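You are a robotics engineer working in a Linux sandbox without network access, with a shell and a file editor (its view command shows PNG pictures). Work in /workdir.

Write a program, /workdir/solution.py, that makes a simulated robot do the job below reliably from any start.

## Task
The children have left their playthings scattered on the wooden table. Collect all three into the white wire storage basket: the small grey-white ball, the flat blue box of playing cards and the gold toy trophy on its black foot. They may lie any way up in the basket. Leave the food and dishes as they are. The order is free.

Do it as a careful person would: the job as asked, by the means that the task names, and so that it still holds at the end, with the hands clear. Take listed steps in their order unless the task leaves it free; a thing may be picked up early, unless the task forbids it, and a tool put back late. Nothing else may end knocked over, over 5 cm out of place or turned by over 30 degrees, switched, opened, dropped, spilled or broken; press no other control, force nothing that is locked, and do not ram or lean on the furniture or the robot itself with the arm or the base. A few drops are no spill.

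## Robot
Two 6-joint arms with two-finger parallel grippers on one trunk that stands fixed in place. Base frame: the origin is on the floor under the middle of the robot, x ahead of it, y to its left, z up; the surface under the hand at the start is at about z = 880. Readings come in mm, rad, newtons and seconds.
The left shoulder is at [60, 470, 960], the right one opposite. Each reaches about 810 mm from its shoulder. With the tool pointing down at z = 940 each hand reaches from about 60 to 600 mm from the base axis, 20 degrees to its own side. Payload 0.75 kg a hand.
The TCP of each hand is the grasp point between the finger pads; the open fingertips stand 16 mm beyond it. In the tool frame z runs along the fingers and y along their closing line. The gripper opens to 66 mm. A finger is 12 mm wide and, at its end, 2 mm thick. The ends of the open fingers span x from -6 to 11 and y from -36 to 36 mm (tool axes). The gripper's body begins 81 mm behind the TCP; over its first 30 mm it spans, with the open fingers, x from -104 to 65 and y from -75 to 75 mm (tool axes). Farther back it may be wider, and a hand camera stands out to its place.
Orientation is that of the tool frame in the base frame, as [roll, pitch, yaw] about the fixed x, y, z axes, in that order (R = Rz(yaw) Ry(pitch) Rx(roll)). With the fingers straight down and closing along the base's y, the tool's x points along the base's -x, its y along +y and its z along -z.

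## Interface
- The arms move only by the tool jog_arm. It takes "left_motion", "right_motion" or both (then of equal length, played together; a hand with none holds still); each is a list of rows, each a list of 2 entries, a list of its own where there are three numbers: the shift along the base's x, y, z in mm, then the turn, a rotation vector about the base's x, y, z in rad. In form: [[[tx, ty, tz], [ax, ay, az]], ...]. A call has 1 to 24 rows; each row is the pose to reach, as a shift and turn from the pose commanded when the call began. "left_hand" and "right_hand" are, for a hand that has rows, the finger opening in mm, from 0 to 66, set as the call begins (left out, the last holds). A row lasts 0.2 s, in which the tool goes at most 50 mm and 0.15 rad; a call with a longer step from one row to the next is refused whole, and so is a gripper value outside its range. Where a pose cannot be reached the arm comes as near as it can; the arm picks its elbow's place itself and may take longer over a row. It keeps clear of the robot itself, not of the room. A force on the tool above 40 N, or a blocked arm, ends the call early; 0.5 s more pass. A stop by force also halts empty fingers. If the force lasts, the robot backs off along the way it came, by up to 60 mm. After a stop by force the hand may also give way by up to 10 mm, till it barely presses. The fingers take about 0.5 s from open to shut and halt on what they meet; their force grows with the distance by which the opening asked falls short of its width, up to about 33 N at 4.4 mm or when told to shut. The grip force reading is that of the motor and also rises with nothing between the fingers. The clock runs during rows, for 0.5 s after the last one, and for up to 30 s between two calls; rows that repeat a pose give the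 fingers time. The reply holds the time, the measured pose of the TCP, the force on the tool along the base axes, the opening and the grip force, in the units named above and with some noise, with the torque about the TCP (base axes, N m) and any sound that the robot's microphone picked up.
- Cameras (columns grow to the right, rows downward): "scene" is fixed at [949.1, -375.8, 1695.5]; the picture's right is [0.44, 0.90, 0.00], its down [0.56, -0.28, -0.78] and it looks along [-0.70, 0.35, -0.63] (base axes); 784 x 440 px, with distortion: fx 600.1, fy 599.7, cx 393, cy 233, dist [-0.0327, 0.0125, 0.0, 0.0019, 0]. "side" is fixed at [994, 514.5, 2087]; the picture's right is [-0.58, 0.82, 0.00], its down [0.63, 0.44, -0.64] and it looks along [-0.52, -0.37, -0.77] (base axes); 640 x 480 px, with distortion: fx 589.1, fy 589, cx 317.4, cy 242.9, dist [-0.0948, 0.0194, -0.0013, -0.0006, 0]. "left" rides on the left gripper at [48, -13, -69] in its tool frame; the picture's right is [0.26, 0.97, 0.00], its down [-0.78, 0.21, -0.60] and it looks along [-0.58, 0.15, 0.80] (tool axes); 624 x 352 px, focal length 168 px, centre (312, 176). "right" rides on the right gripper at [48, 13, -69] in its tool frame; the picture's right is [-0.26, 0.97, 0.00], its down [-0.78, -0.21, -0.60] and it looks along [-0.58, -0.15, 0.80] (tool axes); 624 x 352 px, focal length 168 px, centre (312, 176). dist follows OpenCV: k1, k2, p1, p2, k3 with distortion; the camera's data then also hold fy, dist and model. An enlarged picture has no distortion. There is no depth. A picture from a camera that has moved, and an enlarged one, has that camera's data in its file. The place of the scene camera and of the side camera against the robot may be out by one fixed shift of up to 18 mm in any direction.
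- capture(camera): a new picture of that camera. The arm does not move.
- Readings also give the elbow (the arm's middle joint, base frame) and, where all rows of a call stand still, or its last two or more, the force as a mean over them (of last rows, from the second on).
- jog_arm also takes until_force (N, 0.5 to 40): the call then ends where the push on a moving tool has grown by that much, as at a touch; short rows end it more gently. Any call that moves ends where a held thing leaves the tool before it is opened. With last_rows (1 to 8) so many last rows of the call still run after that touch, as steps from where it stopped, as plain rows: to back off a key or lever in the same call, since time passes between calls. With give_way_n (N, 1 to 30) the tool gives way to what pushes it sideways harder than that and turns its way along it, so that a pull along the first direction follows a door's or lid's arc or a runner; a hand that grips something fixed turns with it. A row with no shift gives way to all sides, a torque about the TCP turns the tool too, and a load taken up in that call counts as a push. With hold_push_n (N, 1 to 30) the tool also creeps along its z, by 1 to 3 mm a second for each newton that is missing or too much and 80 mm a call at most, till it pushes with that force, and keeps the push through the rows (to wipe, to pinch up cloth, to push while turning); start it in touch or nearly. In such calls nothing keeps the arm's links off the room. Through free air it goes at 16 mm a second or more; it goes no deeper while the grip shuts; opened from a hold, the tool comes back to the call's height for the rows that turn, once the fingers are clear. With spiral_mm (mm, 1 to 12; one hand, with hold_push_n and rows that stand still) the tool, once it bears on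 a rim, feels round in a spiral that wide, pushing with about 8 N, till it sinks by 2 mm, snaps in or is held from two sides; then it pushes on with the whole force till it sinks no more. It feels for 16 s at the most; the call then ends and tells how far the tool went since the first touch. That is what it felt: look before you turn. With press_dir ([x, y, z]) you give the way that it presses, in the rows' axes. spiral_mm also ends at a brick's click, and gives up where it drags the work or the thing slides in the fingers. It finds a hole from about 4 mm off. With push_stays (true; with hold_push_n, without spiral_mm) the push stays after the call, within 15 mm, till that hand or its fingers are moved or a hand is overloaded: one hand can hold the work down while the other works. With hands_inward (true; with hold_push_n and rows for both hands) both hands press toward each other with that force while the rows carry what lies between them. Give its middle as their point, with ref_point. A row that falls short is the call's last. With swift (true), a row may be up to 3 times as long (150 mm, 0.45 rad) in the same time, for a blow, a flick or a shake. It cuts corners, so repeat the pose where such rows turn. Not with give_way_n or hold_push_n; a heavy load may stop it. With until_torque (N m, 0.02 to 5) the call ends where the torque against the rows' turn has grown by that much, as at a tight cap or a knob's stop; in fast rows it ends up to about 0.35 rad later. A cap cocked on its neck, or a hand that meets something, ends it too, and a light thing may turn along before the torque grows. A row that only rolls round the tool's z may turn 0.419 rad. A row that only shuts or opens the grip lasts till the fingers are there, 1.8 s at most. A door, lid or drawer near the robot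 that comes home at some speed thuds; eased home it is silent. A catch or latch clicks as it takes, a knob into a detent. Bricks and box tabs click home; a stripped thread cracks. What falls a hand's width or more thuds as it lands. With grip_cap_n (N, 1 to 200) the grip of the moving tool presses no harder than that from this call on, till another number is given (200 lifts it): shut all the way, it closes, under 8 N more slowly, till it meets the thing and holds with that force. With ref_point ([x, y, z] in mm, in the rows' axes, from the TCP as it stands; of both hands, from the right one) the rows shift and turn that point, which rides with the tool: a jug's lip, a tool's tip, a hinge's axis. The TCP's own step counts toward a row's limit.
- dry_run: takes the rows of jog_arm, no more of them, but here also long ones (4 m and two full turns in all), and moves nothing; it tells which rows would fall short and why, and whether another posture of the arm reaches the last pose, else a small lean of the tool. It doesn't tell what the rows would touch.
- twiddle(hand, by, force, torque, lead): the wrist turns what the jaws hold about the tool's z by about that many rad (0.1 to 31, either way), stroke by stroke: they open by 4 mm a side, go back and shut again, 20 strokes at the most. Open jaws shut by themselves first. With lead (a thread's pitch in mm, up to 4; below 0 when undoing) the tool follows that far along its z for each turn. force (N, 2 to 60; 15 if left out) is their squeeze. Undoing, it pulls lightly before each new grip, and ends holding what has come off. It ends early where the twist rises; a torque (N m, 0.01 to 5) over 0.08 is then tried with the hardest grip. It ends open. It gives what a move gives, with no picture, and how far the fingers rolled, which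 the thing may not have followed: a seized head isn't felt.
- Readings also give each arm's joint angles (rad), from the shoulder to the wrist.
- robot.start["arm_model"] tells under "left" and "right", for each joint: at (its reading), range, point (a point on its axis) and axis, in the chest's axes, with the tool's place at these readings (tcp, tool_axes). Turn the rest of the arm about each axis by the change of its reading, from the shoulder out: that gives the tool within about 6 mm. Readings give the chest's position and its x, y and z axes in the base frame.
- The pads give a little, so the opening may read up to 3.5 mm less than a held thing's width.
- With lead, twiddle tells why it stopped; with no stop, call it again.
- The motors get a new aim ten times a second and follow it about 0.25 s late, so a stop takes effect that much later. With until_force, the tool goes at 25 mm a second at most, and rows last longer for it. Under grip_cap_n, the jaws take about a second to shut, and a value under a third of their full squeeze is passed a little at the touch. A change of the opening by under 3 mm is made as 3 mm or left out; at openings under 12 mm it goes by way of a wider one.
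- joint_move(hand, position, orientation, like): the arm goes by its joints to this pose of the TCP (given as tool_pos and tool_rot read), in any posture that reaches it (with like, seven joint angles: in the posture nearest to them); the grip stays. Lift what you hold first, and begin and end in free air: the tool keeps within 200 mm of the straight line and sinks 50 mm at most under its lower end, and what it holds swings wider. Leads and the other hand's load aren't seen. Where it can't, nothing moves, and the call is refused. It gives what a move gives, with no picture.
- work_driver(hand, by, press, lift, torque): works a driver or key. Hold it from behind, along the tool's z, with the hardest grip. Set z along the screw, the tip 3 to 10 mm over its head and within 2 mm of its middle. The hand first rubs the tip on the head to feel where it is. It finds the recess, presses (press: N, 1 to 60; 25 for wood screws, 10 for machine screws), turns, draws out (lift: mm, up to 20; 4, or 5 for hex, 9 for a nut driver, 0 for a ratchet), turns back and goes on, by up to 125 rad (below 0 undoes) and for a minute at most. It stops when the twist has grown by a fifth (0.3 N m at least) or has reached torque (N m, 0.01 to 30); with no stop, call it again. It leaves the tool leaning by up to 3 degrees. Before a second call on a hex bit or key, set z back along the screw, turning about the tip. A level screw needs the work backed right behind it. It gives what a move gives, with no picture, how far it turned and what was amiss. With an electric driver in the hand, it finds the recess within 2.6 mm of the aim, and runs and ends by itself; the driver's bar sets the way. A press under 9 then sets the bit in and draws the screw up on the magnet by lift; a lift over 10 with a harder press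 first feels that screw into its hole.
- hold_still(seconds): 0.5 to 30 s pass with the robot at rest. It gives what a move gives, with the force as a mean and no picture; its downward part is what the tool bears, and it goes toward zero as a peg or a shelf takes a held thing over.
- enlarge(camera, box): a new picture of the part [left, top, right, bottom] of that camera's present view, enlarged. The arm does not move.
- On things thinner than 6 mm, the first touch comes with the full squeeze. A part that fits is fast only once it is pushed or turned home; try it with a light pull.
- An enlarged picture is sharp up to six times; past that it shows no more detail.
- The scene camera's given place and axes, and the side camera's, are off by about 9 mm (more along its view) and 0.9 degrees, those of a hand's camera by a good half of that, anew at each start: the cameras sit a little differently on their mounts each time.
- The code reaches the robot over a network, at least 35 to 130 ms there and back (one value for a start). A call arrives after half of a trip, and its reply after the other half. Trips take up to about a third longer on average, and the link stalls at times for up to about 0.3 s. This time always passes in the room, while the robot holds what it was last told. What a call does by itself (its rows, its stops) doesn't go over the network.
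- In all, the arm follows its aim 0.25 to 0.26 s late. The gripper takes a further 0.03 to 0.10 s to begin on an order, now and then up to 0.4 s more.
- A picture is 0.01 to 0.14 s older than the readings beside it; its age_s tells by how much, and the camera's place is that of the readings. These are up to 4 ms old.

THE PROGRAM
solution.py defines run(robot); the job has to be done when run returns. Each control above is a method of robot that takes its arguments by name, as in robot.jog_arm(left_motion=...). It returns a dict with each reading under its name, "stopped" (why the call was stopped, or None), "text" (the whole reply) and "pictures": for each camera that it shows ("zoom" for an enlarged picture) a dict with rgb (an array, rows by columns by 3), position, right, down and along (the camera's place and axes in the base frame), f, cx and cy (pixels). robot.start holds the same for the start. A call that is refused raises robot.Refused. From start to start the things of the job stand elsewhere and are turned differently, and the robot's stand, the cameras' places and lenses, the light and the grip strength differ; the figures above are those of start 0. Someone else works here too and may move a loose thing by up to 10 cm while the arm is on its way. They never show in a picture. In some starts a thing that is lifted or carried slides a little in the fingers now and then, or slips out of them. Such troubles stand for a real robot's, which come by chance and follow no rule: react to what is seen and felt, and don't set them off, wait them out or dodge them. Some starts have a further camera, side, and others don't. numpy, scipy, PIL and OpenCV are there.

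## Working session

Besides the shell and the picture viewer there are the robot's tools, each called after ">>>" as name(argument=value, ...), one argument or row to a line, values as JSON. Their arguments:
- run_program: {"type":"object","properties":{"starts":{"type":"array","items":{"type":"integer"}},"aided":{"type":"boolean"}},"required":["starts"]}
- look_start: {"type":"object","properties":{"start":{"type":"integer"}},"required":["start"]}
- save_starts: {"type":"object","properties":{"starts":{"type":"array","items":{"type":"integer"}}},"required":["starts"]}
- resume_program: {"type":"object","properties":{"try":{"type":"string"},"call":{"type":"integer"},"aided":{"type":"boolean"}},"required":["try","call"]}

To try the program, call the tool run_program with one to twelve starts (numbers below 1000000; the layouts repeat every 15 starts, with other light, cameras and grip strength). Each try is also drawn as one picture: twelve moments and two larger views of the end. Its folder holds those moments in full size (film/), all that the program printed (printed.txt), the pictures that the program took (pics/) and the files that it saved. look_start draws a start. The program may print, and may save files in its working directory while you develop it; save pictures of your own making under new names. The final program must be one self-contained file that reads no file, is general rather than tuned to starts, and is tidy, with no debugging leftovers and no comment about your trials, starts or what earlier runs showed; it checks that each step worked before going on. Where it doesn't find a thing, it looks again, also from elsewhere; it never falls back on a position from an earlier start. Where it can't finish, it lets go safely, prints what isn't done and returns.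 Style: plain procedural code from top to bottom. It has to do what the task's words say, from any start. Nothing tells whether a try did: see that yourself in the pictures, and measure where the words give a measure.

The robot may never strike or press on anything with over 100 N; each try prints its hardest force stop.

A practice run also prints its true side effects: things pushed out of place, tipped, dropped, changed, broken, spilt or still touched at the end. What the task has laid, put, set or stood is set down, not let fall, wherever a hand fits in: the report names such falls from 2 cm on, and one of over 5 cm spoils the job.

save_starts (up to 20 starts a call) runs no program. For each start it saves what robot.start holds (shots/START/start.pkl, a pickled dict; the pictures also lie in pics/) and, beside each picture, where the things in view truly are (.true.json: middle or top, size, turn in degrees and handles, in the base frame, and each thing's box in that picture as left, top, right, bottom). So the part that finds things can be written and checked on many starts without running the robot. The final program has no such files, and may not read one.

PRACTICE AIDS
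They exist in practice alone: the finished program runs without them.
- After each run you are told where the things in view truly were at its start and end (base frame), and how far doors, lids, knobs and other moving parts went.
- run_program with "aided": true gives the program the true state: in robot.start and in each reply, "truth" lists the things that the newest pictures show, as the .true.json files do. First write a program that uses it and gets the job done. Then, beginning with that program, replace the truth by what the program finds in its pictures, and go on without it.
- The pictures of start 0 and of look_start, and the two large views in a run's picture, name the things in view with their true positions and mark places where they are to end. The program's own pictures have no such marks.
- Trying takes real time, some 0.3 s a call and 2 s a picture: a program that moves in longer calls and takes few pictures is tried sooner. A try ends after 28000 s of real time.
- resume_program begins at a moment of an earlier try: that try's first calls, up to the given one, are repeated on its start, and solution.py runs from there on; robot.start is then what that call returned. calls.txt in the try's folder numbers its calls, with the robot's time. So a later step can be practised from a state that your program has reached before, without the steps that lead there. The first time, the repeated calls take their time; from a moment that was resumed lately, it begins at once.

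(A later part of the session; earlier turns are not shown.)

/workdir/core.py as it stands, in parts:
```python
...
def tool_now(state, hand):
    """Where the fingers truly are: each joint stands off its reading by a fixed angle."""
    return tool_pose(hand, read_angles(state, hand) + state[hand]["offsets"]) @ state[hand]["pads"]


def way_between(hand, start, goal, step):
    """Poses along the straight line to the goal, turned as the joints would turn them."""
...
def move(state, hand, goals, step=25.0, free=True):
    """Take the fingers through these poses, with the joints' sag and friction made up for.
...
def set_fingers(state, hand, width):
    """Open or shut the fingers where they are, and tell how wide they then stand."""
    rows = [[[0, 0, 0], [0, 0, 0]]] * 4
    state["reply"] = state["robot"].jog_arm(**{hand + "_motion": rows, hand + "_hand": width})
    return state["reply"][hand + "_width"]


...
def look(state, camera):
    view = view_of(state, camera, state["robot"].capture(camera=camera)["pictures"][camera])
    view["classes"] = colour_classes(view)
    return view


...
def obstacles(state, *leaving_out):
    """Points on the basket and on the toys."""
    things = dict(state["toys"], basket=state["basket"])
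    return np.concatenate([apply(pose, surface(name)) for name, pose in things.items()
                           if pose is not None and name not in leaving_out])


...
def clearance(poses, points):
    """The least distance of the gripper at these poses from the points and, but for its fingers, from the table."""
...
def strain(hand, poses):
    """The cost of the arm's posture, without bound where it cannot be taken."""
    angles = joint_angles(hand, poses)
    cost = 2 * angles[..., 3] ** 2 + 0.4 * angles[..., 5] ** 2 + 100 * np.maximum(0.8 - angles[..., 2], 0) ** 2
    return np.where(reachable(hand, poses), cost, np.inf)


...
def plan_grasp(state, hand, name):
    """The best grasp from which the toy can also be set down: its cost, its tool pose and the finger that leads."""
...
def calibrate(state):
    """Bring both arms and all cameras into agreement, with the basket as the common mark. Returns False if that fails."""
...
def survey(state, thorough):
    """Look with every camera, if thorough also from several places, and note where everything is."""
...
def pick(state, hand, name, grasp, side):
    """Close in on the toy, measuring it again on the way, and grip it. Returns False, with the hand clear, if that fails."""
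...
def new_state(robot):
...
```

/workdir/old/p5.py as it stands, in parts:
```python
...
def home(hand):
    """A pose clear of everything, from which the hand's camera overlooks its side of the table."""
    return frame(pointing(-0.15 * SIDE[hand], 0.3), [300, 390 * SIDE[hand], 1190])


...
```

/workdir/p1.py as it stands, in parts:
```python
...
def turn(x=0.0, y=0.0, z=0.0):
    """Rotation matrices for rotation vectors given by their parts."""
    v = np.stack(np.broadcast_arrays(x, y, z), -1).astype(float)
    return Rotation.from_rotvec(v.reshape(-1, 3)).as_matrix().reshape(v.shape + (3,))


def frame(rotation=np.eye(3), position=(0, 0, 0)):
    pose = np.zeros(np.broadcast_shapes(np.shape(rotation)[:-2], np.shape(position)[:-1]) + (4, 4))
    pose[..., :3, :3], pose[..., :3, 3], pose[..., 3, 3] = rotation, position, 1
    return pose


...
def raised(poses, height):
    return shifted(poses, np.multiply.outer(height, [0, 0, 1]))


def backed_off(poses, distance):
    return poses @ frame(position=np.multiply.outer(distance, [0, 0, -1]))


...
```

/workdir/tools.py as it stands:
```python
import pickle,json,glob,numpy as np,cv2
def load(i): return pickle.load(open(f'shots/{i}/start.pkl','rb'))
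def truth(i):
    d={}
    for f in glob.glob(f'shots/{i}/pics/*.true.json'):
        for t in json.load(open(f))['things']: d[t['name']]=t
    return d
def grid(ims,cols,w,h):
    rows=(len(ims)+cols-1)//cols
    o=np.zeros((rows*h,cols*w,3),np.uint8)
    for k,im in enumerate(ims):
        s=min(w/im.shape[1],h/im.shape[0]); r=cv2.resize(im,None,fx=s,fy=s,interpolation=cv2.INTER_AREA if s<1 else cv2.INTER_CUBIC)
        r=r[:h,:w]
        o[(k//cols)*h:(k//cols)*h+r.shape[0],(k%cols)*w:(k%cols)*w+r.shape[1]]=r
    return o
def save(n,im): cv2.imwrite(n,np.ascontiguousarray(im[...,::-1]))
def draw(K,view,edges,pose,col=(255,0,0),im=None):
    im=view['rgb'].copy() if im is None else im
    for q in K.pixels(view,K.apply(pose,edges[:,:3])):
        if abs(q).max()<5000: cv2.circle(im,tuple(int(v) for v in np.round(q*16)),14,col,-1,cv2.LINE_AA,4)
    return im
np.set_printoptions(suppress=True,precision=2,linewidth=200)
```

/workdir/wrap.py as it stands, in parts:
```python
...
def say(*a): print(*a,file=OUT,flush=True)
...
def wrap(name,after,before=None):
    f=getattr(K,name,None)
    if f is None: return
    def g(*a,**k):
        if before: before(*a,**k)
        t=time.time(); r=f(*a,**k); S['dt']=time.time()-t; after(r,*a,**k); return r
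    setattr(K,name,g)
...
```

View /workdir/runs/013_start0/film.png

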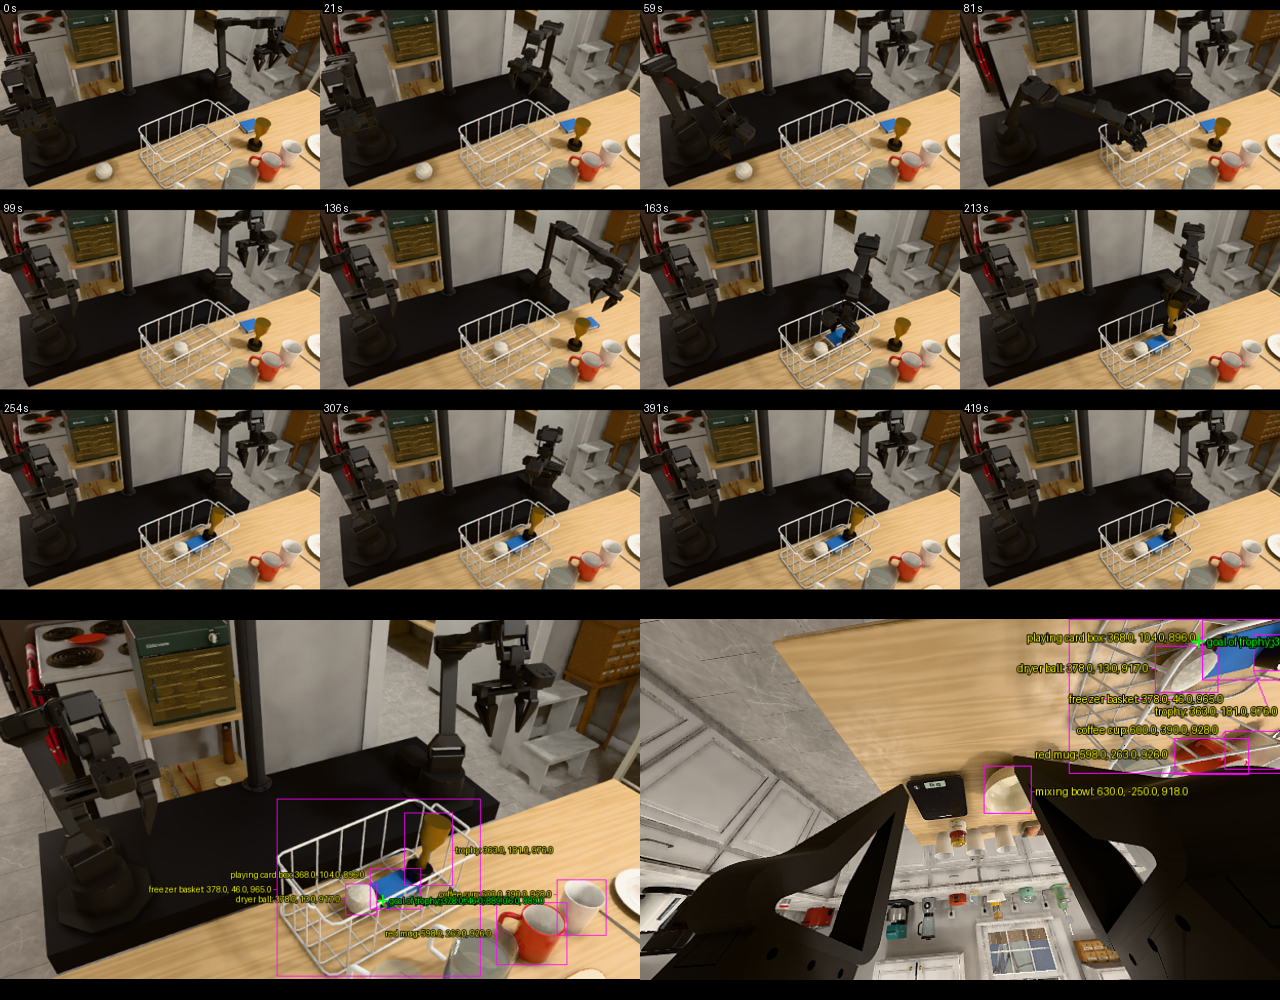

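```bash
cd /workdir && echo ---2; sed -n '/PUT ball/,/PUT box/p' runs/013_start2/log.txt | grep -v search | cut -c1-150; echo ---1; sed -n '/PUT ball/,/PUT box True/p' runs/013_start1/log.txt | grep -v 'search [bt][ar]' | cut -c1-150 | head -50; echo ---13;  sed -n '/PICK trophy/,/PUT trophy/p' runs/013_start13/log.txt | grep -v search | cut -c1-150
```

```text
---2
PUT ball True (408,16,915 y63 t-26 u0.86) [true [405, 14, 918] y134.0 t41]
SURVEY False
  #63 fit box q1.00 seen1.00 d[ 0.2  0.1  1.3  3.7  0.5 -3.6] (368,333,886 y25 t-0 u1.00) [true [362, 332, 890] y-64.0 t0]
CONFIRM box left
 plan_grasp left box cost 9 (369,333,896 y-155 t10 u-0.98) -1 1.0s
  #66 fit box q1.00 seen1.00 d[ 0.1  0.  -0.3 -2.8 -3.2 -0.4] (365,329,886 y25 t-0 u1.00) [true [362, 332, 890] y-64.0 t0]
  #67 l mv (363,337,931 y-155 t10 u-0.97) e[-2.5  1.3 -0.9] F[ 1. -1.  7.] w66.1  
  #68 fit box q1.00 seen1.00 d[ 0.  -0.1 -0.2 -0.1 -0.7  1.2] (365,329,887 y25 t-0 u1.00) [true [362, 332, 890] y-64.0 t0]
   MOVED 72 playing card box [362.0, 332.0, 890.0] [374.0, 307.0, 912.0]
  #73 l mv (370,322,897 y-155 t10 u-0.99) e[-3.1  1.5 -1.2] F[ 7. -0. 15.] w65.2  
   MOVED 74 playing card box [374.0, 308.0, 912.0] [365.0, 325.0, 913.0]
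  #74 l fingers 0 -> 18.8 grip 32.8
PICK box True
  #75 l mv (367,321,920 y-155 t11 u-0.98) e[-3.6  2.5 -5.8] F[ -0.  -1. -10.] w18.5  [true [362, 327, 932] y141.0 t92]
  #76 l mv (367,321,1085 y-155 t11 u-0.98) e[-0.1  0.  -1.8] F[-14.   6. -10.] w18.5  [true [365, 325, 1101] y144.0 t91]
  #78 l mv (408,127,1088 y-75 t11 u-0.98) e[ 1.7 -0.8  0.5] F[-17.  16. -14.] w18.5  [true [406, 130, 1105] y-150.0 t91]
  #83 l mv (411,112,944 y-76 t11 u-0.98) e[-1.7 -0.  -0.3] F[ 3. -2.  5.] w18.5  [true [406, 115, 960] y-168.0 t91]
  #88 l mv (410,110,931 y-76 t11 u-0.98) e[-0.5  0.4 -2.4] F[-2.  4.  3.] w18.5  [true [407, 114, 945] y173.0 t91]
  #89 l mv (411,109,918 y-76 t11 u-0.98) e[-0.2  0.1 -1.6] F[ 2. -2.  5.] w18.5  [true [408, 112, 933] y179.0 t91]
  #90 l mv (412,107,905 y-75 t11 u-0.98) e[-1.   0.  -2.3] F[-3.  3.  3.] w18.5  [true [408, 111, 920] y166.0 t91]
  #91 l fingers 66 -> 65.8 grip 0.1
  #92 l mv (411,107,924 y-75 t10 u-0.98) e[ 0.  -0.   2.1] F[ 3. -3. -8.] w65.8  [true [408, 111, 918] y-102.0 t90]
  #93 l mv (410,117,992 y-76 t11 u-0.98) e[ 0.6 -1.6  0.1] F[-1.  0. -8.] w65.8  [true [408, 111, 918] y-102.0 t90]
  #94 fit box q0.39 seen1.00 d[  0.4  -0.3   0.1 -10.8  -7.5  -2.1] (400,101,892 y105 t-1 u1.00) [true [408, 111, 918] y-102.0 t90]
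  #95 l mv (408,127,1088 y-75 t11 u-0.98) e[ 0.2 -0.4 -3.3] F[-17.  16. -14.] w65.8  [true [408, 111, 918] y-102.0 t90]
PUT box True (411,109,894 y105 t-0 u1.00) [true [408, 111, 918] y-102.0 t90]
---1
PUT ball True (408,-185,918 y117 t-21 u0.87) [true [405, -184, 918] y-163.0 t41]
SURVEY False
 search box 2.33 (380,208,890 y144 t-0 u1.00) [true [376, 210, 890] y61.0 t0]
  #62 fit box q1.00 seen1.00 d[ 0.1  0.2  7.5 -1.8  1.  -2.8] (378,209,887 y151 t-0 u1.00) [true [376, 210, 890] y61.0 t0]
CONFIRM box left
 plan_grasp left box cost inf None None 0.1s
 plan_grasp right box cost inf None None 0.0s
 plan_slide left box cost 42 (370,207,911 y-165 t-30 u-0.87) [-41.6 -17.2   0. ] 0.4s
   MOVED 64 playing card box [376.0, 210.0, 890.0] [433.0, 194.0, 890.0]
  #64 l mv (351,202,946 y-165 t-30 u-0.87) e[-1.   1.8 -0.6] F[-0. -2.  7.] w65.9  
  #65 fit box q0.17 seen0.93 d[-0.   0.   0.9  6.4 12.1  0.4] (385,221,888 y152 t-0 u1.00) [true [435, 193, 890] y58.0 t0]
  #66 l mv (317,194,1006 y-165 t-30 u-0.87) e[-2.4 -0.4 -2.7] F[ 0.  1. -9.] w65.9  
SLIDE box [true [441, 192, 890] y58.0 t0]
SURVEY False
 search box 2.86 (444,188,890 y144 t-0 u1.00) [true [441, 192, 890] y58.0 t0]
  #74 fit box q1.00 seen1.00 d[ 0.2  0.2  4.2 -1.   2.1 -3. ] (443,190,887 y148 t-0 u1.00) [true [441, 192, 890] y58.0 t0]
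CONFIRM box left
 plan_grasp left box cost 34 (443,190,896 y-32 t-0 u-1.00) 1 0.7s
  #76 fit box q1.00 seen1.00 d[-0.1 -0.1  0.1 -0.7  1.  -0.6] (442,191,886 y148 t-0 u1.00) [true [441, 192, 890] y58.0 t0]
  #77 l mv (446,197,931 y-32 t-0 u-0.98) e[0.3 2.9 1.3] F[ 4. -2.  7.] w65.9  
  #78 fit box q1.00 seen0.93 d[-0.1 -0.1  0.  -0.5  0.4  0.6] (442,191,887 y148 t0 u1.00) [true [441, 192, 890] y58.0 t0]
  #83 l mv (438,185,896 y-32 t0 u-1.00) e[ 0.9 -0.6  2.3] F[ 4. -2.  6.] w65.9  
  #84 l fingers 0 -> 63.2 grip 22.0
PICK box True
   STOP 85 stopped in row 6 (left hand): the held thing left the tool; the commanded pose is now the measured one
  #85 l mv (439,184,923 y-32 t0 u-1.00) e[-1.7 -0.2  0.8] F[10. -8.  3.] w0.0 STOPPED [true [436, 186, 890] y58.0 t0]
  #86 l fingers 66 -> 65.9 grip 0.1
PUT box False (438,185,887 y148 t0 u1.00) [true [436, 186, 890] y58.0 t0]
  #87 l mv (300,390,1190 y-9 t17 u-0.96) e[ 4.4 -2.4 10.1] F[ 9. -5.  9.] w65.9  
SURVEY False
 search box 2.88 (440,180,890 y156 t-0 u1.00) [true [436, 186, 890] y58.0 t0]
  #93 fit box q1.00 seen1.00 d[ 0.1  0.3 -8.1 -2.8  4.4 -3.3] (437,184,887 y148 t-0 u1.00) [true [436, 186, 890] y58.0 t0]
CONFIRM box left
 plan_grasp left box cost 45 (436,185,896 y-32 t10 u-0.99) -1 0.9s
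  #95 fit box q1.00 seen1.00 d[-0.1 -0.1 -0.  -0.4  0.4  0.3] (437,185,887 y148 t-0 u1.00) [true [436, 186, 890] y58.0 t0]
  #96 l mv (432,180,932 y-32 t10 u-0.97) e[-3.1  1.4  2.5] F[ 3. -2.  7.] w65.9  
  #97 fit box q1.00 seen1.00 d[-0.1 -0.1 -0.1 -0.3  0.5  0.2] (437,185,887 y148 t0 u1.00) [true [436, 186, 890] y58.0 t0]
  #102 l mv (439,193,897 y-32 t10 u-0.98) e[-0.1  0.9  2.6] F[ 4. -2.  7.] w65.9  
  #103 l fingers 0 -> 63.2 grip 21.8
PICK box True
  #104 l mv (439,194,922 y-32 t10 u-0.98) e[ 1.1 -0.7  2.3] F[ -0.  -0. -10.] w63.2  [true [442, 193, 917] y57.0 t1]
  #105 l mv (439,194,1087 y-32 t10 u-0.98) e[ 2.7 -0.7 -3.1] F[-17.  12. -12.] w63.2  [true [443, 193, 1077] y58.0 t0]
  #106 l mv (396,-20,1105 y-60 t32 u-0.85) e[ 3.9  1.  -1.4] F[-17.  23. -16.] w63.2  [true [402, -22, 1097] y30.0 t22]
  #111 l mv (424,-68,958 y-60 t32 u-0.85) e[-1.3 -0.3  8.4] F[ 2. -3.  7.] w63.2  [true [425, -72, 960] y29.0 t23]
  #116 l mv (424,-71,955 y-60 t33 u-0.84) e[-1.2  1.6 -1.4] F[-10.  14.  -1.] w63.2  [true [425, -73, 948] y30.0 t23]
  #117 l mv (426,-74,944 y-60 t33 u-0.84) e[-1.9  2.4 -3.3] F[-15.  21.  -2.] w63.2  [true [427, -75, 934] y30.0 t22]
  #118 l mv (428,-77,933 y-60 t32 u-0.84) e[-1.6  3.4 -3.9] F[-16.  24.  -2.] w63.2  [true [429, -77, 923] y30.0 t22]
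  #119 l mv (430,-80,921 y-60 t32 u-0.85) e[-2.   2.7 -2.8] F[-15.  24.  -2.] w63.2  [true [431, -81, 913] y30.0 t22]
  #120 l fingers 66 -> 65.9 grip 0.1
  #121 l mv (429,-78,941 y-60 t32 u-0.85) e[-1.   0.1  0.5] F[-1.  1. -9.] w65.9  [true [433, -84, 896] y31.0 t0]
---13
PICK trophy True
  #107 l mv (491,324,1040 y-60 t31 u-0.86) e[-1.4 -0.7 -5.8] F[  2.  -1. -11.] w58.2  [true [487, 322, 958] y-174.0 t1]
  #108 l mv (482,339,1205 y-60 t31 u-0.86) e[ 1.5  0.5 -1.5] F[-17.   3. -17.] w58.4  [true [483, 336, 1125] y-176.0 t2]
  #109 l mv (410,139,1203 y-45 t31 u-0.86) e[-1.6 -2.3  1.9] F[-7.  7. -8.] w58.7  [true [389, 158, 1126] y-161.0 t22]
  #114 l mv (410,139,1076 y-45 t31 u-0.86) e[-1.5  0.2 -3.1] F[ 12. -13.   3.] w58.7  [true [387, 161, 994] y-160.0 t22]
  #119 l mv (409,139,1062 y-45 t30 u-0.86) e[-0.9  0.4  1.1] F[-0. -0.  3.] w58.7  [true [387, 162, 984] y-161.0 t22]
  #120 l mv (409,139,1051 y-45 t30 u-0.86) e[-0.5  0.2 -0.2] F[ 1. -2.  3.] w58.7  [true [388, 161, 972] y-161.0 t22]
  #121 l mv (410,139,1040 y-45 t31 u-0.86) e[ 1.5 -2.3  4.3] F[ 7. -7. 10.] w58.9  [true [389, 159, 966] y-160.0 t23]
   MOVED 122 playing card box [406.0, 109.0, 896.0] [398.0, 96.0, 896.0]
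  #122 l fingers 66 -> 66.0 grip 0.0
  #123 l mv (411,137,1066 y-45 t31 u-0.85) e[ 0.4 -0.1  5.1] F[ 2. -1. -7.] w66.0  [true [432, 126, 916] y-138.0 t90]
  #124 l mv (410,139,1112 y-45 t31 u-0.86) e[-1.  -0.1  2.3] F[-10.  10.  -9.] w66.0  [true [432, 126, 916] y-138.0 t90]
  #125 fit trophy q0.60 seen0.69 d[ 4.3  7.2 -0.   5.7 -5.   0.7] (418,131,987 y14 t6 u0.99) [true [432, 126, 916] y-138.0 t90]
  #126 l mv (410,139,1203 y-45 t31 u-0.86) e[ 0.9 -0.5 -0. ] F[-13.  11. -15.] w66.0  [true [432, 126, 916] y-138.0 t90]
PUT trophy True (412,136,986 y15 t-0 u1.00) [true [432, 126, 916] y-138.0 t90]
```

```bash
cd /workdir; sed -n '68,76p' runs/013_start2/calls.txt | cut -c1-700; cat > tmp/t8.py <<'E'
import sys,glob; sys.path.insert(0,'/workdir')
from tools import *
ims=[]
for st in (13,0,1):
    for e in pickle.load(open(f'runs/013_start{st}/log.pkl','rb')):
        if e[0]=='search' and e[2]['trophy']['centre'][2]>1100:
            v=e[1]; sc=v[0]['rgb']; ims+= [cv2.resize(sc[40:280,380:784],None,fx=1.5,fy=1.5),v[-2]['rgb'],v[-1]['rgb']]; break
save('tmp/a.png',grid(ims,3,624,352))
E
python3 tmp/t8.py
```

```text
68 110.2 s enlarge
69 111.4 s jog_arm
70 112.4 s jog_arm
71 113.4 s jog_arm
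72 118.3 s jog_arm
73 119.3 s jog_arm
74 121.1 s jog_arm
75 122.9 s jog_arm
76 125.9 s jog_arm
```

View /workdir/tmp/a.png

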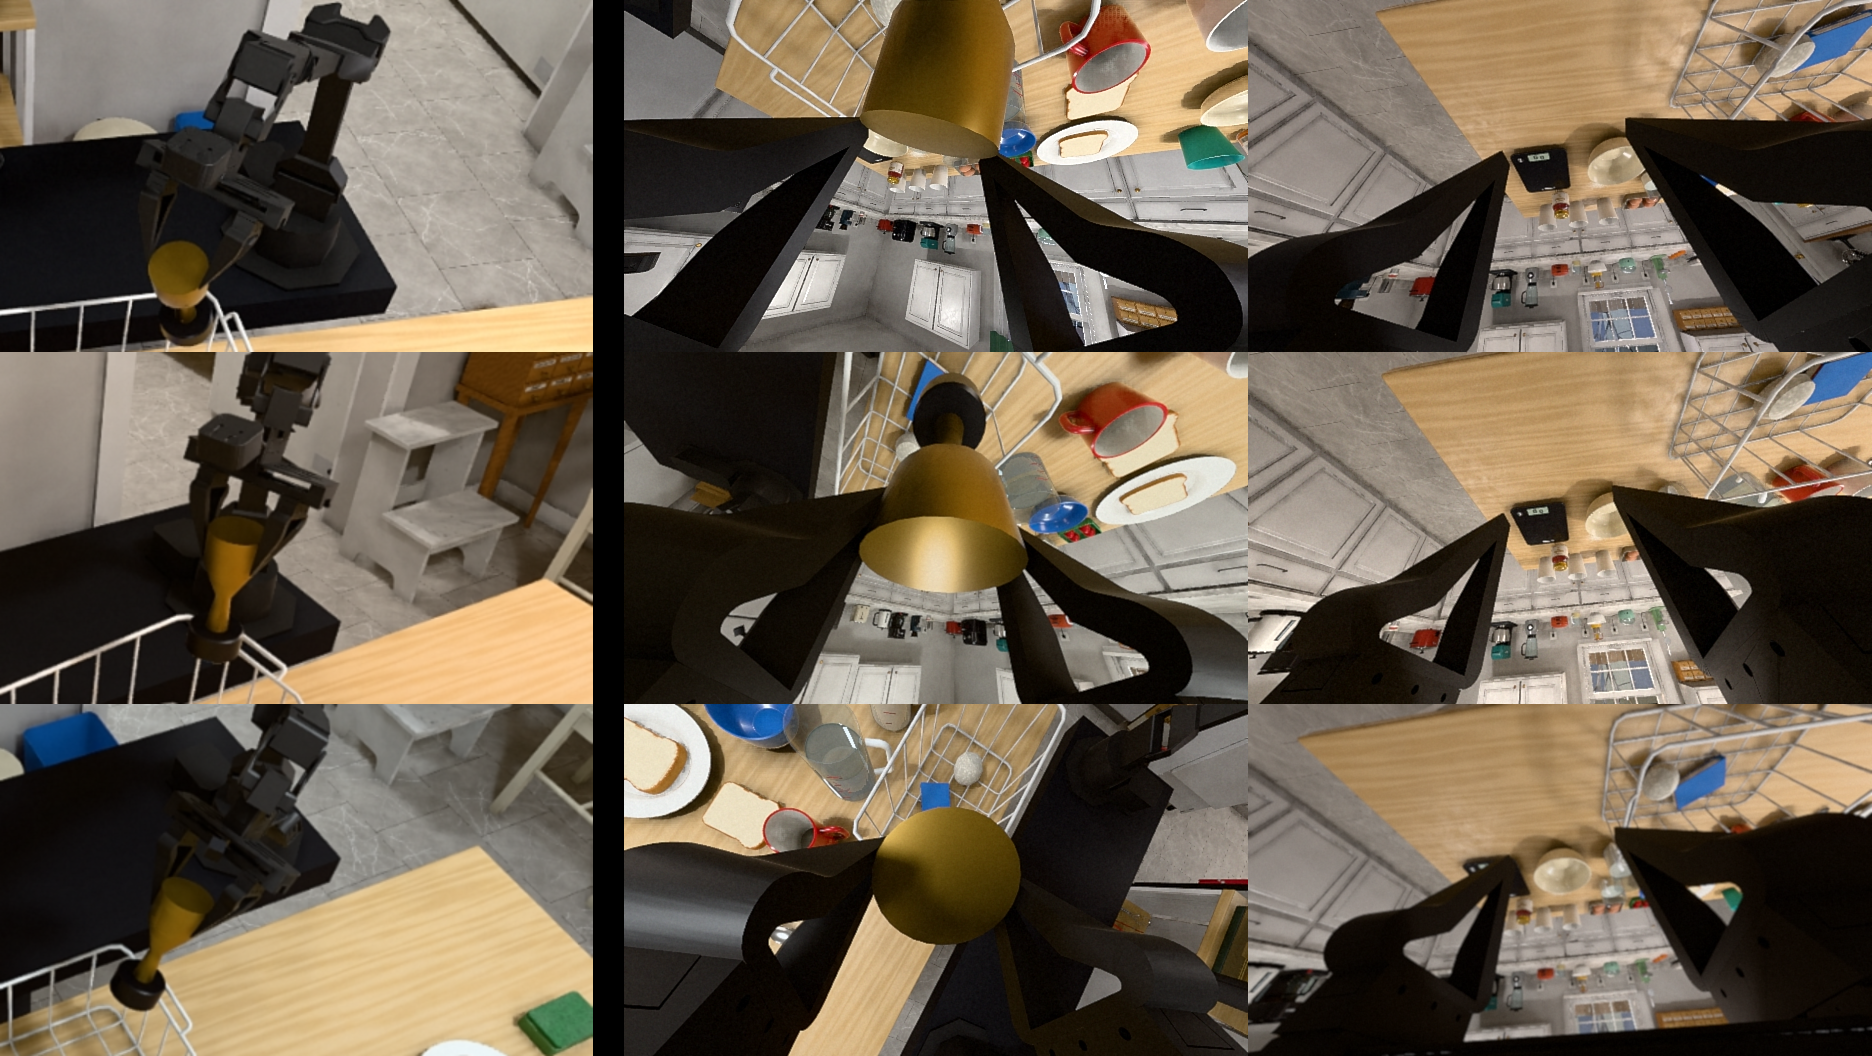

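```bash
cd /workdir && cat > bulk.py <<'E'
import sys; sys.path.insert(0,'/workdir')
import wrap, pickle, numpy as np
from wrap import K,say
from numpy.linalg import inv,norm
def exp(robot,N=18):
    s=K.new_state(robot); K.calibrate(s); K.survey(s,False); rng=np.random.default_rng(3); h='left'; res=[]
    s['toys']['ball']=None; home=s['toys']['box'][:2,3].copy(); home[0]=max(home[0],385)
    K.plan_release=lambda *a:(0,None,None)
    for k in range(N):
        t=wrap.TR['playing card box']
        if t['centre'][2]>893 or t['centre'][2]<880: say('BULK stop',t); break
        s['toys']['box']=K.frame(K.turn(z=np.radians(t['yaw']+90)),t['centre']); s['setbacks']=k+1
        _,g,side=K.plan_grasp(s,h,'box')
        if g is None: say('BULK none'); break
        c0=np.array(t['centre']); ok=K.pick(s,h,'box',g,side); t=wrap.TR['playing card box']; T=K.tool_now(s,h); w=s['reply']['left_width']
        say('BULK',k,ok,w,'tilt',round(np.degrees(np.arcsin(-g[2,0]))),'side',side,'moved',np.array(t['centre'])-c0,'t',t['tilt'],'call',wrap.S['p'].n)
        if ok and w>55:
            B=s['toys']['box']; best=None
            for _ in range(40):
                B2=K.frame(K.turn(z=rng.uniform(-1,1))@B[:3,:3],[*(home+rng.uniform(-15,15,2)),B[2,3]]); T2=B2@inv(B)@T
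                if np.isfinite(K.strain(h,T2)) and K.clearance(K.way_between(h,K.raised(T,15),K.raised(T2,15),20),K.obstacles(s,'box'))>15: best=T2; break
            T2=T if best is None else best
            K.move(s,h,[K.raised(T,12),K.raised(T2,12),T2],14)
        K.set_fingers(s,h,66); K.move(s,h,[K.raised(K.tool_now(s,h),20),K.backed_off(K.raised(K.tool_now(s,h),20),90)],14); K.look(s,h)
def go(robot): wrap.go(robot,exp)
E
cat > solution.py <<'E'
import sys; sys.path.insert(0,'/workdir')
import bulk
def run(robot): bulk.go(robot)
E
```

```text
(no output)
```

>>> run_program(
  starts=[2,9,11,14],
  aided=true,
)

```text
start 2: the program ran to its end; ended at 457 s after 258 calls; force stops 0; side effects: none; picture: runs/014_start2/film.png
truly, at the start (base frame, mm): dryer ball middle [358.0, -269.0, 911.0], turned 68.0 degrees; freezer basket middle [405.0, 50.0, 965.0], turned -180.0 degrees; playing card box middle [362.0, 332.0, 890.0], turned -64.0 degrees; trophy middle [428.0, 481.0, 955.0], turned 152.0 degrees; kitchen scale tare button middle [604.0, -525.0, 899.0], slid to -0.0 (shut 0.0, open 2.0)
truly, at the end (base frame, mm): dryer ball middle [358.0, -269.0, 911.0], turned 68.0 degrees; freezer basket middle [405.0, 50.0, 965.0], turned -180.0 degrees; playing card box middle [379.0, 320.0, 890.0], turned -57.0 degrees; trophy middle [428.0, 481.0, 955.0], turned 152.0 degrees; coffee cup middle [600.0, 390.0, 928.0], turned 90.0 degrees; red mug middle [598.0, 263.0, 926.0], turned -90.0 degrees; table spoon middle [640.0, 480.0, 882.0], turned 95.0 degrees; water pitcher middle [602.0, 109.0, 945.0], turned -90.0 degrees; slice of bread middle [751.0, 290.0, 887.0]; used plate middle [640.0, 610.0, 891.0], turned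 90.0 degrees; kitchen scale tare button middle [604.0, -525.0, 899.0], slid to -0.0 (shut 0.0, open 2.0)
truly, parts that move: kitchen scale tare button slides from 0 (shut) to 2 (open) mm: -0 at the start, -0 to -0 on the way, -0 at the end

start 9: the program ran to its end; ended at 497 s after 270 calls; force stops 0; side effects: none; picture: runs/014_start9/film.png
truly, at the start (base frame, mm): dryer ball middle [484.0, -246.0, 911.0], turned 131.0 degrees; freezer basket middle [364.0, 67.0, 965.0], turned -171.0 degrees; playing card box middle [354.0, 395.0, 890.0], turned -56.0 degrees; trophy middle [487.0, 458.0, 955.0], turned 116.0 degrees; coffee cup middle [600.0, 390.0, 928.0], turned 90.0 degrees; kitchen scale tare button middle [604.0, -525.0, 899.0], slid to -0.0 (shut 0.0, open 2.0); table spoon middle [640.0, 480.0, 882.0], turned 95.0 degrees; red mug middle [598.0, 263.0, 926.0], turned -90.0 degrees
truly, at the end (base frame, mm): dryer ball middle [484.0, -246.0, 911.0], turned 131.0 degrees; freezer basket middle [364.0, 66.0, 965.0], turned -171.0 degrees; playing card box middle [372.0, 386.0, 890.0], turned 54.0 degrees; trophy middle [487.0, 458.0, 955.0], turned 116.0 degrees; coffee cup middle [600.0, 390.0, 928.0], turned 90.0 degrees; red mug middle [598.0, 263.0, 926.0], turned -90.0 degrees; table spoon middle [640.0, 480.0, 882.0], turned 95.0 degrees; water pitcher middle [602.0, 109.0, 945.0], turned -90.0 degrees; used plate middle [640.0, 610.0, 891.0], turned 90.0 degrees; slice of bread middle [751.0, 290.0, 887.0]; kitchen scale tare button middle [604.0, -525.0, 899.0], slid to -0.0 (shut 0.0, open 2.0); mixing bowl middle [630.0, -250.0, 918.0], turned 90.0 degrees
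truly, parts that move: kitchen scale tare button slides from 0 (shut) to 2 (open) mm: -0 at the start, -0 to -0 on the way, -0 at the end

start 11: the program ran to its end; ended at 462 s after 243 calls; force stops 0; side effects: none; picture: runs/014_start11/film.png
truly, at the start (base frame, mm): dryer ball middle [327.0, -314.0, 911.0], turned -107.0 degrees; freezer basket middle [405.0, 0.0, 965.0], turned -180.0 degrees; playing card box middle [363.0, 377.0, 890.0], turned -106.0 degrees; trophy middle [469.0, 366.0, 955.0], turned 60.0 degrees; coffee cup middle [600.0, 340.0, 928.0], turned 90.0 degrees; kitchen scale tare button middle [604.0, -575.0, 899.0], slid to -0.0 (shut 0.0, open 2.0); table spoon middle [640.0, 430.0, 882.0], turned 95.0 degrees; used plate middle [640.0, 560.0, 891.0], turned 90.0 degrees; mixing bowl middle [630.0, -300.0, 918.0], turned 90.0 degrees
truly, at the end (base frame, mm): dryer ball middle [327.0, -314.0, 911.0], turned -107.0 degrees; freezer basket middle [405.0, 0.0, 965.0], turned -180.0 degrees; playing card box middle [373.0, 366.0, 912.0], turned 87.0 degrees; trophy middle [469.0, 366.0, 955.0], turned 60.0 degrees; coffee cup middle [600.0, 340.0, 928.0], turned 90.0 degrees; table spoon middle [640.0, 430.0, 882.0], turned 95.0 degrees; red mug middle [598.0, 213.0, 926.0], turned -90.0 degrees; used plate middle [640.0, 560.0, 891.0], turned 90.0 degrees; water pitcher middle [602.0, 59.0, 945.0], turned -90.0 degrees; mixing bowl middle [630.0, -300.0, 918.0], turned 90.0 degrees
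truly, parts that move: kitchen scale tare button slides from 0 (shut) to 2 (open) mm: -0 at the start, -0 to -0 on the way, -0 at the end

start 14: the program ran to its end; ended at 428 s after 231 calls; force stops 0; side effects: none; picture: runs/014_start14/film.png
truly, at the start (base frame, mm): dryer ball middle [421.0, -368.0, 911.0], turned -109.0 degrees; freezer basket middle [370.0, 67.0, 965.0], turned 170.0 degrees; playing card box middle [346.0, 368.0, 890.0], turned 104.0 degrees; trophy middle [486.0, 478.0, 955.0], turned 91.0 degrees; kitchen scale tare button middle [604.0, -525.0, 899.0], slid to -0.0 (shut 0.0, open 2.0)
truly, at the end (base frame, mm): dryer ball middle [421.0, -368.0, 911.0], turned -109.0 degrees; freezer basket middle [370.0, 67.0, 965.0], turned 170.0 degrees; playing card box middle [389.0, 347.0, 912.0], turned 76.0 degrees; trophy middle [486.0, 478.0, 955.0], turned 91.0 degrees; coffee cup middle [600.0, 390.0, 928.0], turned 90.0 degrees; red mug middle [598.0, 263.0, 926.0], turned -90.0 degrees; table spoon middle [640.0, 480.0, 882.0], turned 95.0 degrees; water pitcher middle [602.0, 109.0, 945.0], turned -90.0 degrees; used plate middle [640.0, 610.0, 891.0], turned 90.0 degrees; slice of bread middle [751.0, 290.0, 887.0]; kitchen scale tare button middle [604.0, -525.0, 899.0], slid to -0.0 (shut 0.0, open 2.0)
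truly, parts that move: kitchen scale tare button slides from 0 (shut) to 2 (open) mm: -0 at the start, -0 to -0 on the way, -0 at the end
```

```bash
cd /workdir; for d in runs/014*; do echo $d; grep -B4 BULK $d/log.txt | python3 -c "
import sys,re
e=''
for l in sys.stdin:
    if ' mv ' in l: e=re.search(r'e\[.*?\] F\[.*?\]',l).group(0)
    if 'BULK' in l: print(l.strip()[5:],e)
"; done
```

```text
runs/014_start11
0 True 62.9 tilt 30 side 1 moved [-2. -8.  0.] t 0 call 36 e[0.1 0.7 0.5] F[1. 1. 9.]
1 True 62.9 tilt 30 side 1 moved [-1. -7.  0.] t 0 call 49 e[0.  1.  0.2] F[-0. -0.  8.]
2 True 62.9 tilt 30 side -1 moved [3. 8. 0.] t 0 call 62 e[-1.2  0.6 -0.9] F[-2.  1.  7.]
3 True 62.9 tilt 30 side 1 moved [-3. -9.  0.] t 0 call 75 e[-0.5 -0.4 -0. ] F[1. 1. 7.]
4 True 62.8 tilt 40 side -1 moved [4. 5. 0.] t 0 call 90 e[-3.1 -0.4 -1.6] F[-0.  2.  9.]
5 True 62.9 tilt 40 side -1 moved [7. 4. 0.] t 0 call 104 e[ 0.2 -1.1 -0.2] F[-0. -1.  6.]
6 True 62.9 tilt 40 side -1 moved [6. 3. 0.] t 0 call 115 e[ 0.  -1.9  0.4] F[0. 0. 7.]
7 True 63.1 tilt 30 side 1 moved [-4. -8.  0.] t 0 call 129 e[ 1.1 -1.5  1.8] F[2. 2. 8.]
8 True 62.9 tilt 30 side 1 moved [ 0. -5.  0.] t 0 call 143 e[1.1 2.9 0.7] F[ 0. -0.  7.]
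9 True 62.9 tilt 30 side 1 moved [ 0. -6.  0.] t 0 call 156 e[ 0.5  3.1 -0.6] F[0. 0. 7.]
10 True 62.9 tilt 30 side 1 moved [ 0. -6.  0.] t 0 call 169 e[-0.6  2.4 -0.2] F[2. 0. 8.]
11 True 62.9 tilt 30 side 1 moved [-1. -8.  0.] t 0 call 184 e[-1.9  0.8 -0.9] F[-2.  0. 15.]
12 True 62.8 tilt 30 side -1 moved [4. 6. 0.] t 0 call 198 e[-2.1 -0.9 -1.5] F[-3.  0. 12.]
13 True 62.9 tilt 30 side 1 moved [-2. -8.  0.] t 0 call 214 e[-1.   0.6 -0.9] F[ 1.  2. 10.]
14 True 62.8 tilt 30 side 1 moved [ 0. -7.  0.] t 0 call 227 e[ 0.7  0.9 -1. ] F[-1.  1. 11.]
15 True 18.9 tilt 30 side 1 moved [ 2. -7. 23.] t 90 call 240 e[-1.9  1.4 -1.1] F[-2. -0.  9.]
stop {'name': 'playing card box', 'centre': [373.0, 366.0, 912.0], 'size': [65.0, 90.0, 20.0], 'yaw': 87.0, 'tilt': 90, 'foot_top_z': [880.0, 945.0]} e[-1.5  1.4 -2.4] F[ 3. -1. -9.]
runs/014_start14
0 True 63.1 tilt 0 side 1 moved [ 2. -8.  0.] t 0 call 33 e[-0.5  1.2 -0.5] F[-1.  2. 10.]
1 True 63.1 tilt 20 side -1 moved [3. 5. 0.] t 0 call 46 e[-2.  -0.3 -0.7] F[-2.  1. 14.]
2 True 63.1 tilt 20 side 1 moved [-3. -7.  0.] t 0 call 58 e[-0.4  1.8 -0.9] F[ 1.  1. 10.]
3 True 63.1 tilt 10 side 1 moved [-3. -8.  0.] t 0 call 69 e[-0.3  0.8 -0.2] F[2. 0. 8.]
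4 True 63.1 tilt 20 side -1 moved [6. 2. 0.] t 0 call 82 e[-1.5 -0.2 -0.9] F[ 2. -1.  8.]
5 True 63.1 tilt 20 side 1 moved [ -2. -10.   0.] t 0 call 95 e[ 0.2 -1.6  1. ] F[2. 2. 8.]
6 True 63.1 tilt 10 side -1 moved [ 2. -7.  0.] t 0 call 108 e[ 0.8  1.2 -0.6] F[ 3. -0.  7.]
7 True 63.1 tilt 20 side 1 moved [ 0. -9.  0.] t 0 call 121 e[-0.3 -0.5  0.2] F[ 0. -0.  8.]
8 False 66.0 tilt 20 side 1 moved [  2. -12.   0.] t 0 call 136 e[ 0.7 -0.2 -0.2] F[  2.   1. -10.]
9 True 63.1 tilt 20 side 1 moved [-3. -8.  0.] t 0 call 147 e[ 0.1 -0.7  0.7] F[3. 2. 7.]
10 True 63.1 tilt 20 side -1 moved [5. 3. 0.] t 0 call 160 e[-2.2 -0.2 -1.2] F[-1. -1.  9.]
11 True 63.1 tilt 30 side -1 moved [3. 5. 0.] t 0 call 175 e[-2.8 -0.6 -1.2] F[-1.  1. 11.]
12 True 63.1 tilt 0 side -1 moved [ 0. -6.  0.] t 0 call 190 e[ 0.4  2.7 -0.9] F[ 2.  0. 13.]
13 True 63.1 tilt 0 side -1 moved [ 5. -6.  0.] t 0 call 203 e[1.2 0.9 1.4] F[2. 1. 6.]
14 True 63.1 tilt 0 side 1 moved [ 0. -6.  0.] t 0 call 216 e[ 1.8  2.3 -0.6] F[ 3.  0. 11.]
15 True 18.9 tilt 20 side 1 moved [  2. -11.  23.] t 90 call 228 e[-1.2 -0.8 -0.9] F[ 1. -1. 10.]
stop {'name': 'playing card box', 'centre': [389.0, 347.0, 912.0], 'size': [65.0, 90.0, 20.0], 'yaw': 76.0, 'tilt': 90, 'foot_top_z': [880.0, 945.0]} e[-2.   1.8 -2.6] F[  2.   0. -10.]
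runs/014_start2
0 True 63.0 tilt 20 side -1 moved [ 2. -6.  0.] t 0 call 35 e[-0.4  1.1 -0.4] F[ 2. -0.  8.]
1 True 63.0 tilt 10 side -1 moved [ 5. -7.  0.] t 0 call 47 e[-0.6 -0.6  1. ] F[ 2. -1.  6.]
2 True 62.7 tilt -10 side -1 moved [-5.  7.  0.] t 0 call 60 e[-0.3 -0.2  0.3] F[ 2. -2.  7.]
3 True 62.7 tilt 20 side 1 moved [-2. -9.  0.] t 0 call 71 e[ 0.7 -0.8  0.2] F[ 2. -1.  7.]
4 True 63.0 tilt 10 side 1 moved [-4. -9.  0.] t 0 call 85 e[-2.   0.1 -1.3] F[ 3. -0. 11.]
5 True 62.7 tilt 20 side 1 moved [ 2. -7.  0.] t 0 call 96 e[-0.9  0.6 -0.7] F[ 1. -0.  8.]
6 True 62.7 tilt 20 side 1 moved [ 0. -7.  0.] t 0 call 108 e[-0.7  0.7  1.4] F[ 2. -0.  8.]
7 True 62.7 tilt 20 side 1 moved [-3. -7.  0.] t 0 call 120 e[-0.1  1.4  0.2] F[2. 0. 9.]
8 True 62.7 tilt 20 side 1 moved [-1. -8.  0.] t 0 call 131 e[ 0.3 -0.4  0.9] F[ 1. -0.  6.]
9 True 62.7 tilt -10 side -1 moved [-4. -5.  0.] t 0 call 147 e[ 0.5  1.8 -0.9] F[-0. -0.  5.]
10 True 62.7 tilt -10 side -1 moved [-6. -5.  0.] t 0 call 160 e[0.1 1.6 2.1] F[ 2. -2.  7.]
11 True 63.0 tilt -10 side -1 moved [-5. -5.  0.] t 0 call 174 e[-0.5  2.3 -0.2] F[2. 1. 6.]
12 True 63.0 tilt 20 side -1 moved [5. 6. 0.] t 0 call 189 e[-1.2  0.3  0.1] F[ 0. -2.  8.]
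13 True 63.0 tilt 30 side 1 moved [-5. -5.  0.] t 0 call 203 e[-0.5  1.3 -0.6] F[1. 0. 9.]
14 True 62.7 tilt 30 side 1 moved [-6. -6.  0.] t 0 call 215 e[-1.   0.8 -1. ] F[ 2. -0.  8.]
15 True 63.0 tilt 30 side 1 moved [-2. -7.  0.] t 0 call 228 e[ 1.6  1.1 -0.1] F[2. 1. 8.]
16 True 62.7 tilt 10 side 1 moved [ 0. -7.  0.] t 0 call 240 e[ 0.4  0.7 -0.3] F[2. 0. 7.]
17 True 62.7 tilt -20 side 1 moved [ 0. -7.  0.] t 0 call 254 e[0.7 0.4 0.8] F[ 2. -0.  6.]
runs/014_start9
0 True 62.9 tilt 20 side 1 moved [ 5. -5.  0.] t 0 call 36 e[-0.2  1.4 -0.2] F[2. 0. 7.]
1 True 62.9 tilt 0 side -1 moved [ 7. -7.  0.] t 0 call 48 e[ 0.  -1.8  1.3] F[1. 1. 6.]
2 True 62.9 tilt 20 side 1 moved [ 6. -6.  0.] t 0 call 63 e[1.1 0.9 0.6] F[2. 0. 7.]
3 True 62.9 tilt 0 side -1 moved [ 6. -2.  0.] t 0 call 79 e[-0.4  2.5 -1.2] F[-0.  1.  8.]
4 True 62.9 tilt 20 side -1 moved [-6.  5.  0.] t 0 call 92 e[-0.2 -0.6 -0.4] F[ 1. -2.  7.]
5 True 62.9 tilt 20 side 1 moved [7. 1. 0.] t 0 call 106 e[-0.6  0.   0.3] F[ 0. -2.  5.]
6 True 62.9 tilt 10 side 1 moved [ 8. -1.  0.] t 0 call 117 e[-1.  -0.7 -0.8] F[-6.  0.  5.]
7 True 62.9 tilt 10 side 1 moved [ 9. -1.  0.] t 0 call 129 e[ 0.8  0.5 -0.3] F[ 0. -2.  7.]
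8 True 62.9 tilt 0 side 1 moved [ 7. -3.  0.] t 0 call 141 e[ 0.1  0.4 -0.5] F[ 1. -1.  6.]
9 True 62.9 tilt 0 side -1 moved [ 7. -3.  0.] t 0 call 154 e[-0.6  0.7 -0.5] F[ 1. -0.  6.]
10 True 62.9 tilt 20 side 1 moved [ 4. -5.  0.] t 0 call 167 e[-1.4  1.2 -0.5] F[2. 0. 7.]
11 True 62.9 tilt 0 side -1 moved [ 7. -3.  0.] t 0 call 181 e[-1.5 -0.1 -0.2] F[2. 1. 6.]
12 True 62.9 tilt 10 side 1 moved [ 8. -4.  0.] t 0 call 196 e[-0.3 -1.   1.3] F[ 1. -1.  6.]
13 True 63.1 tilt -10 side -1 moved [ 8. -4.  0.] t 0 call 211 e[-2.6 -5.  -0.6] F[ 2. -1.  7.]
14 True 62.9 tilt 0 side -1 moved [ 7. -5.  0.] t 0 call 225 e[-0.9 -2.  -0.1] F[2. 2. 6.]
15 True 62.9 tilt 0 side 1 moved [ 9. -4.  0.] t 0 call 240 e[ 0.5 -2.7 -0.5] F[ 1. -1.  7.]
16 True 62.9 tilt 10 side 1 moved [ 7. -2.  0.] t 0 call 252 e[-1.7 -0.7 -1. ] F[ 1. -2.  6.]
17 True 62.9 tilt 10 side -1 moved [-10.  -1.   0.] t 0 call 266 e[-0.8 -1.5  1.3] F[1. 1. 6.]
```

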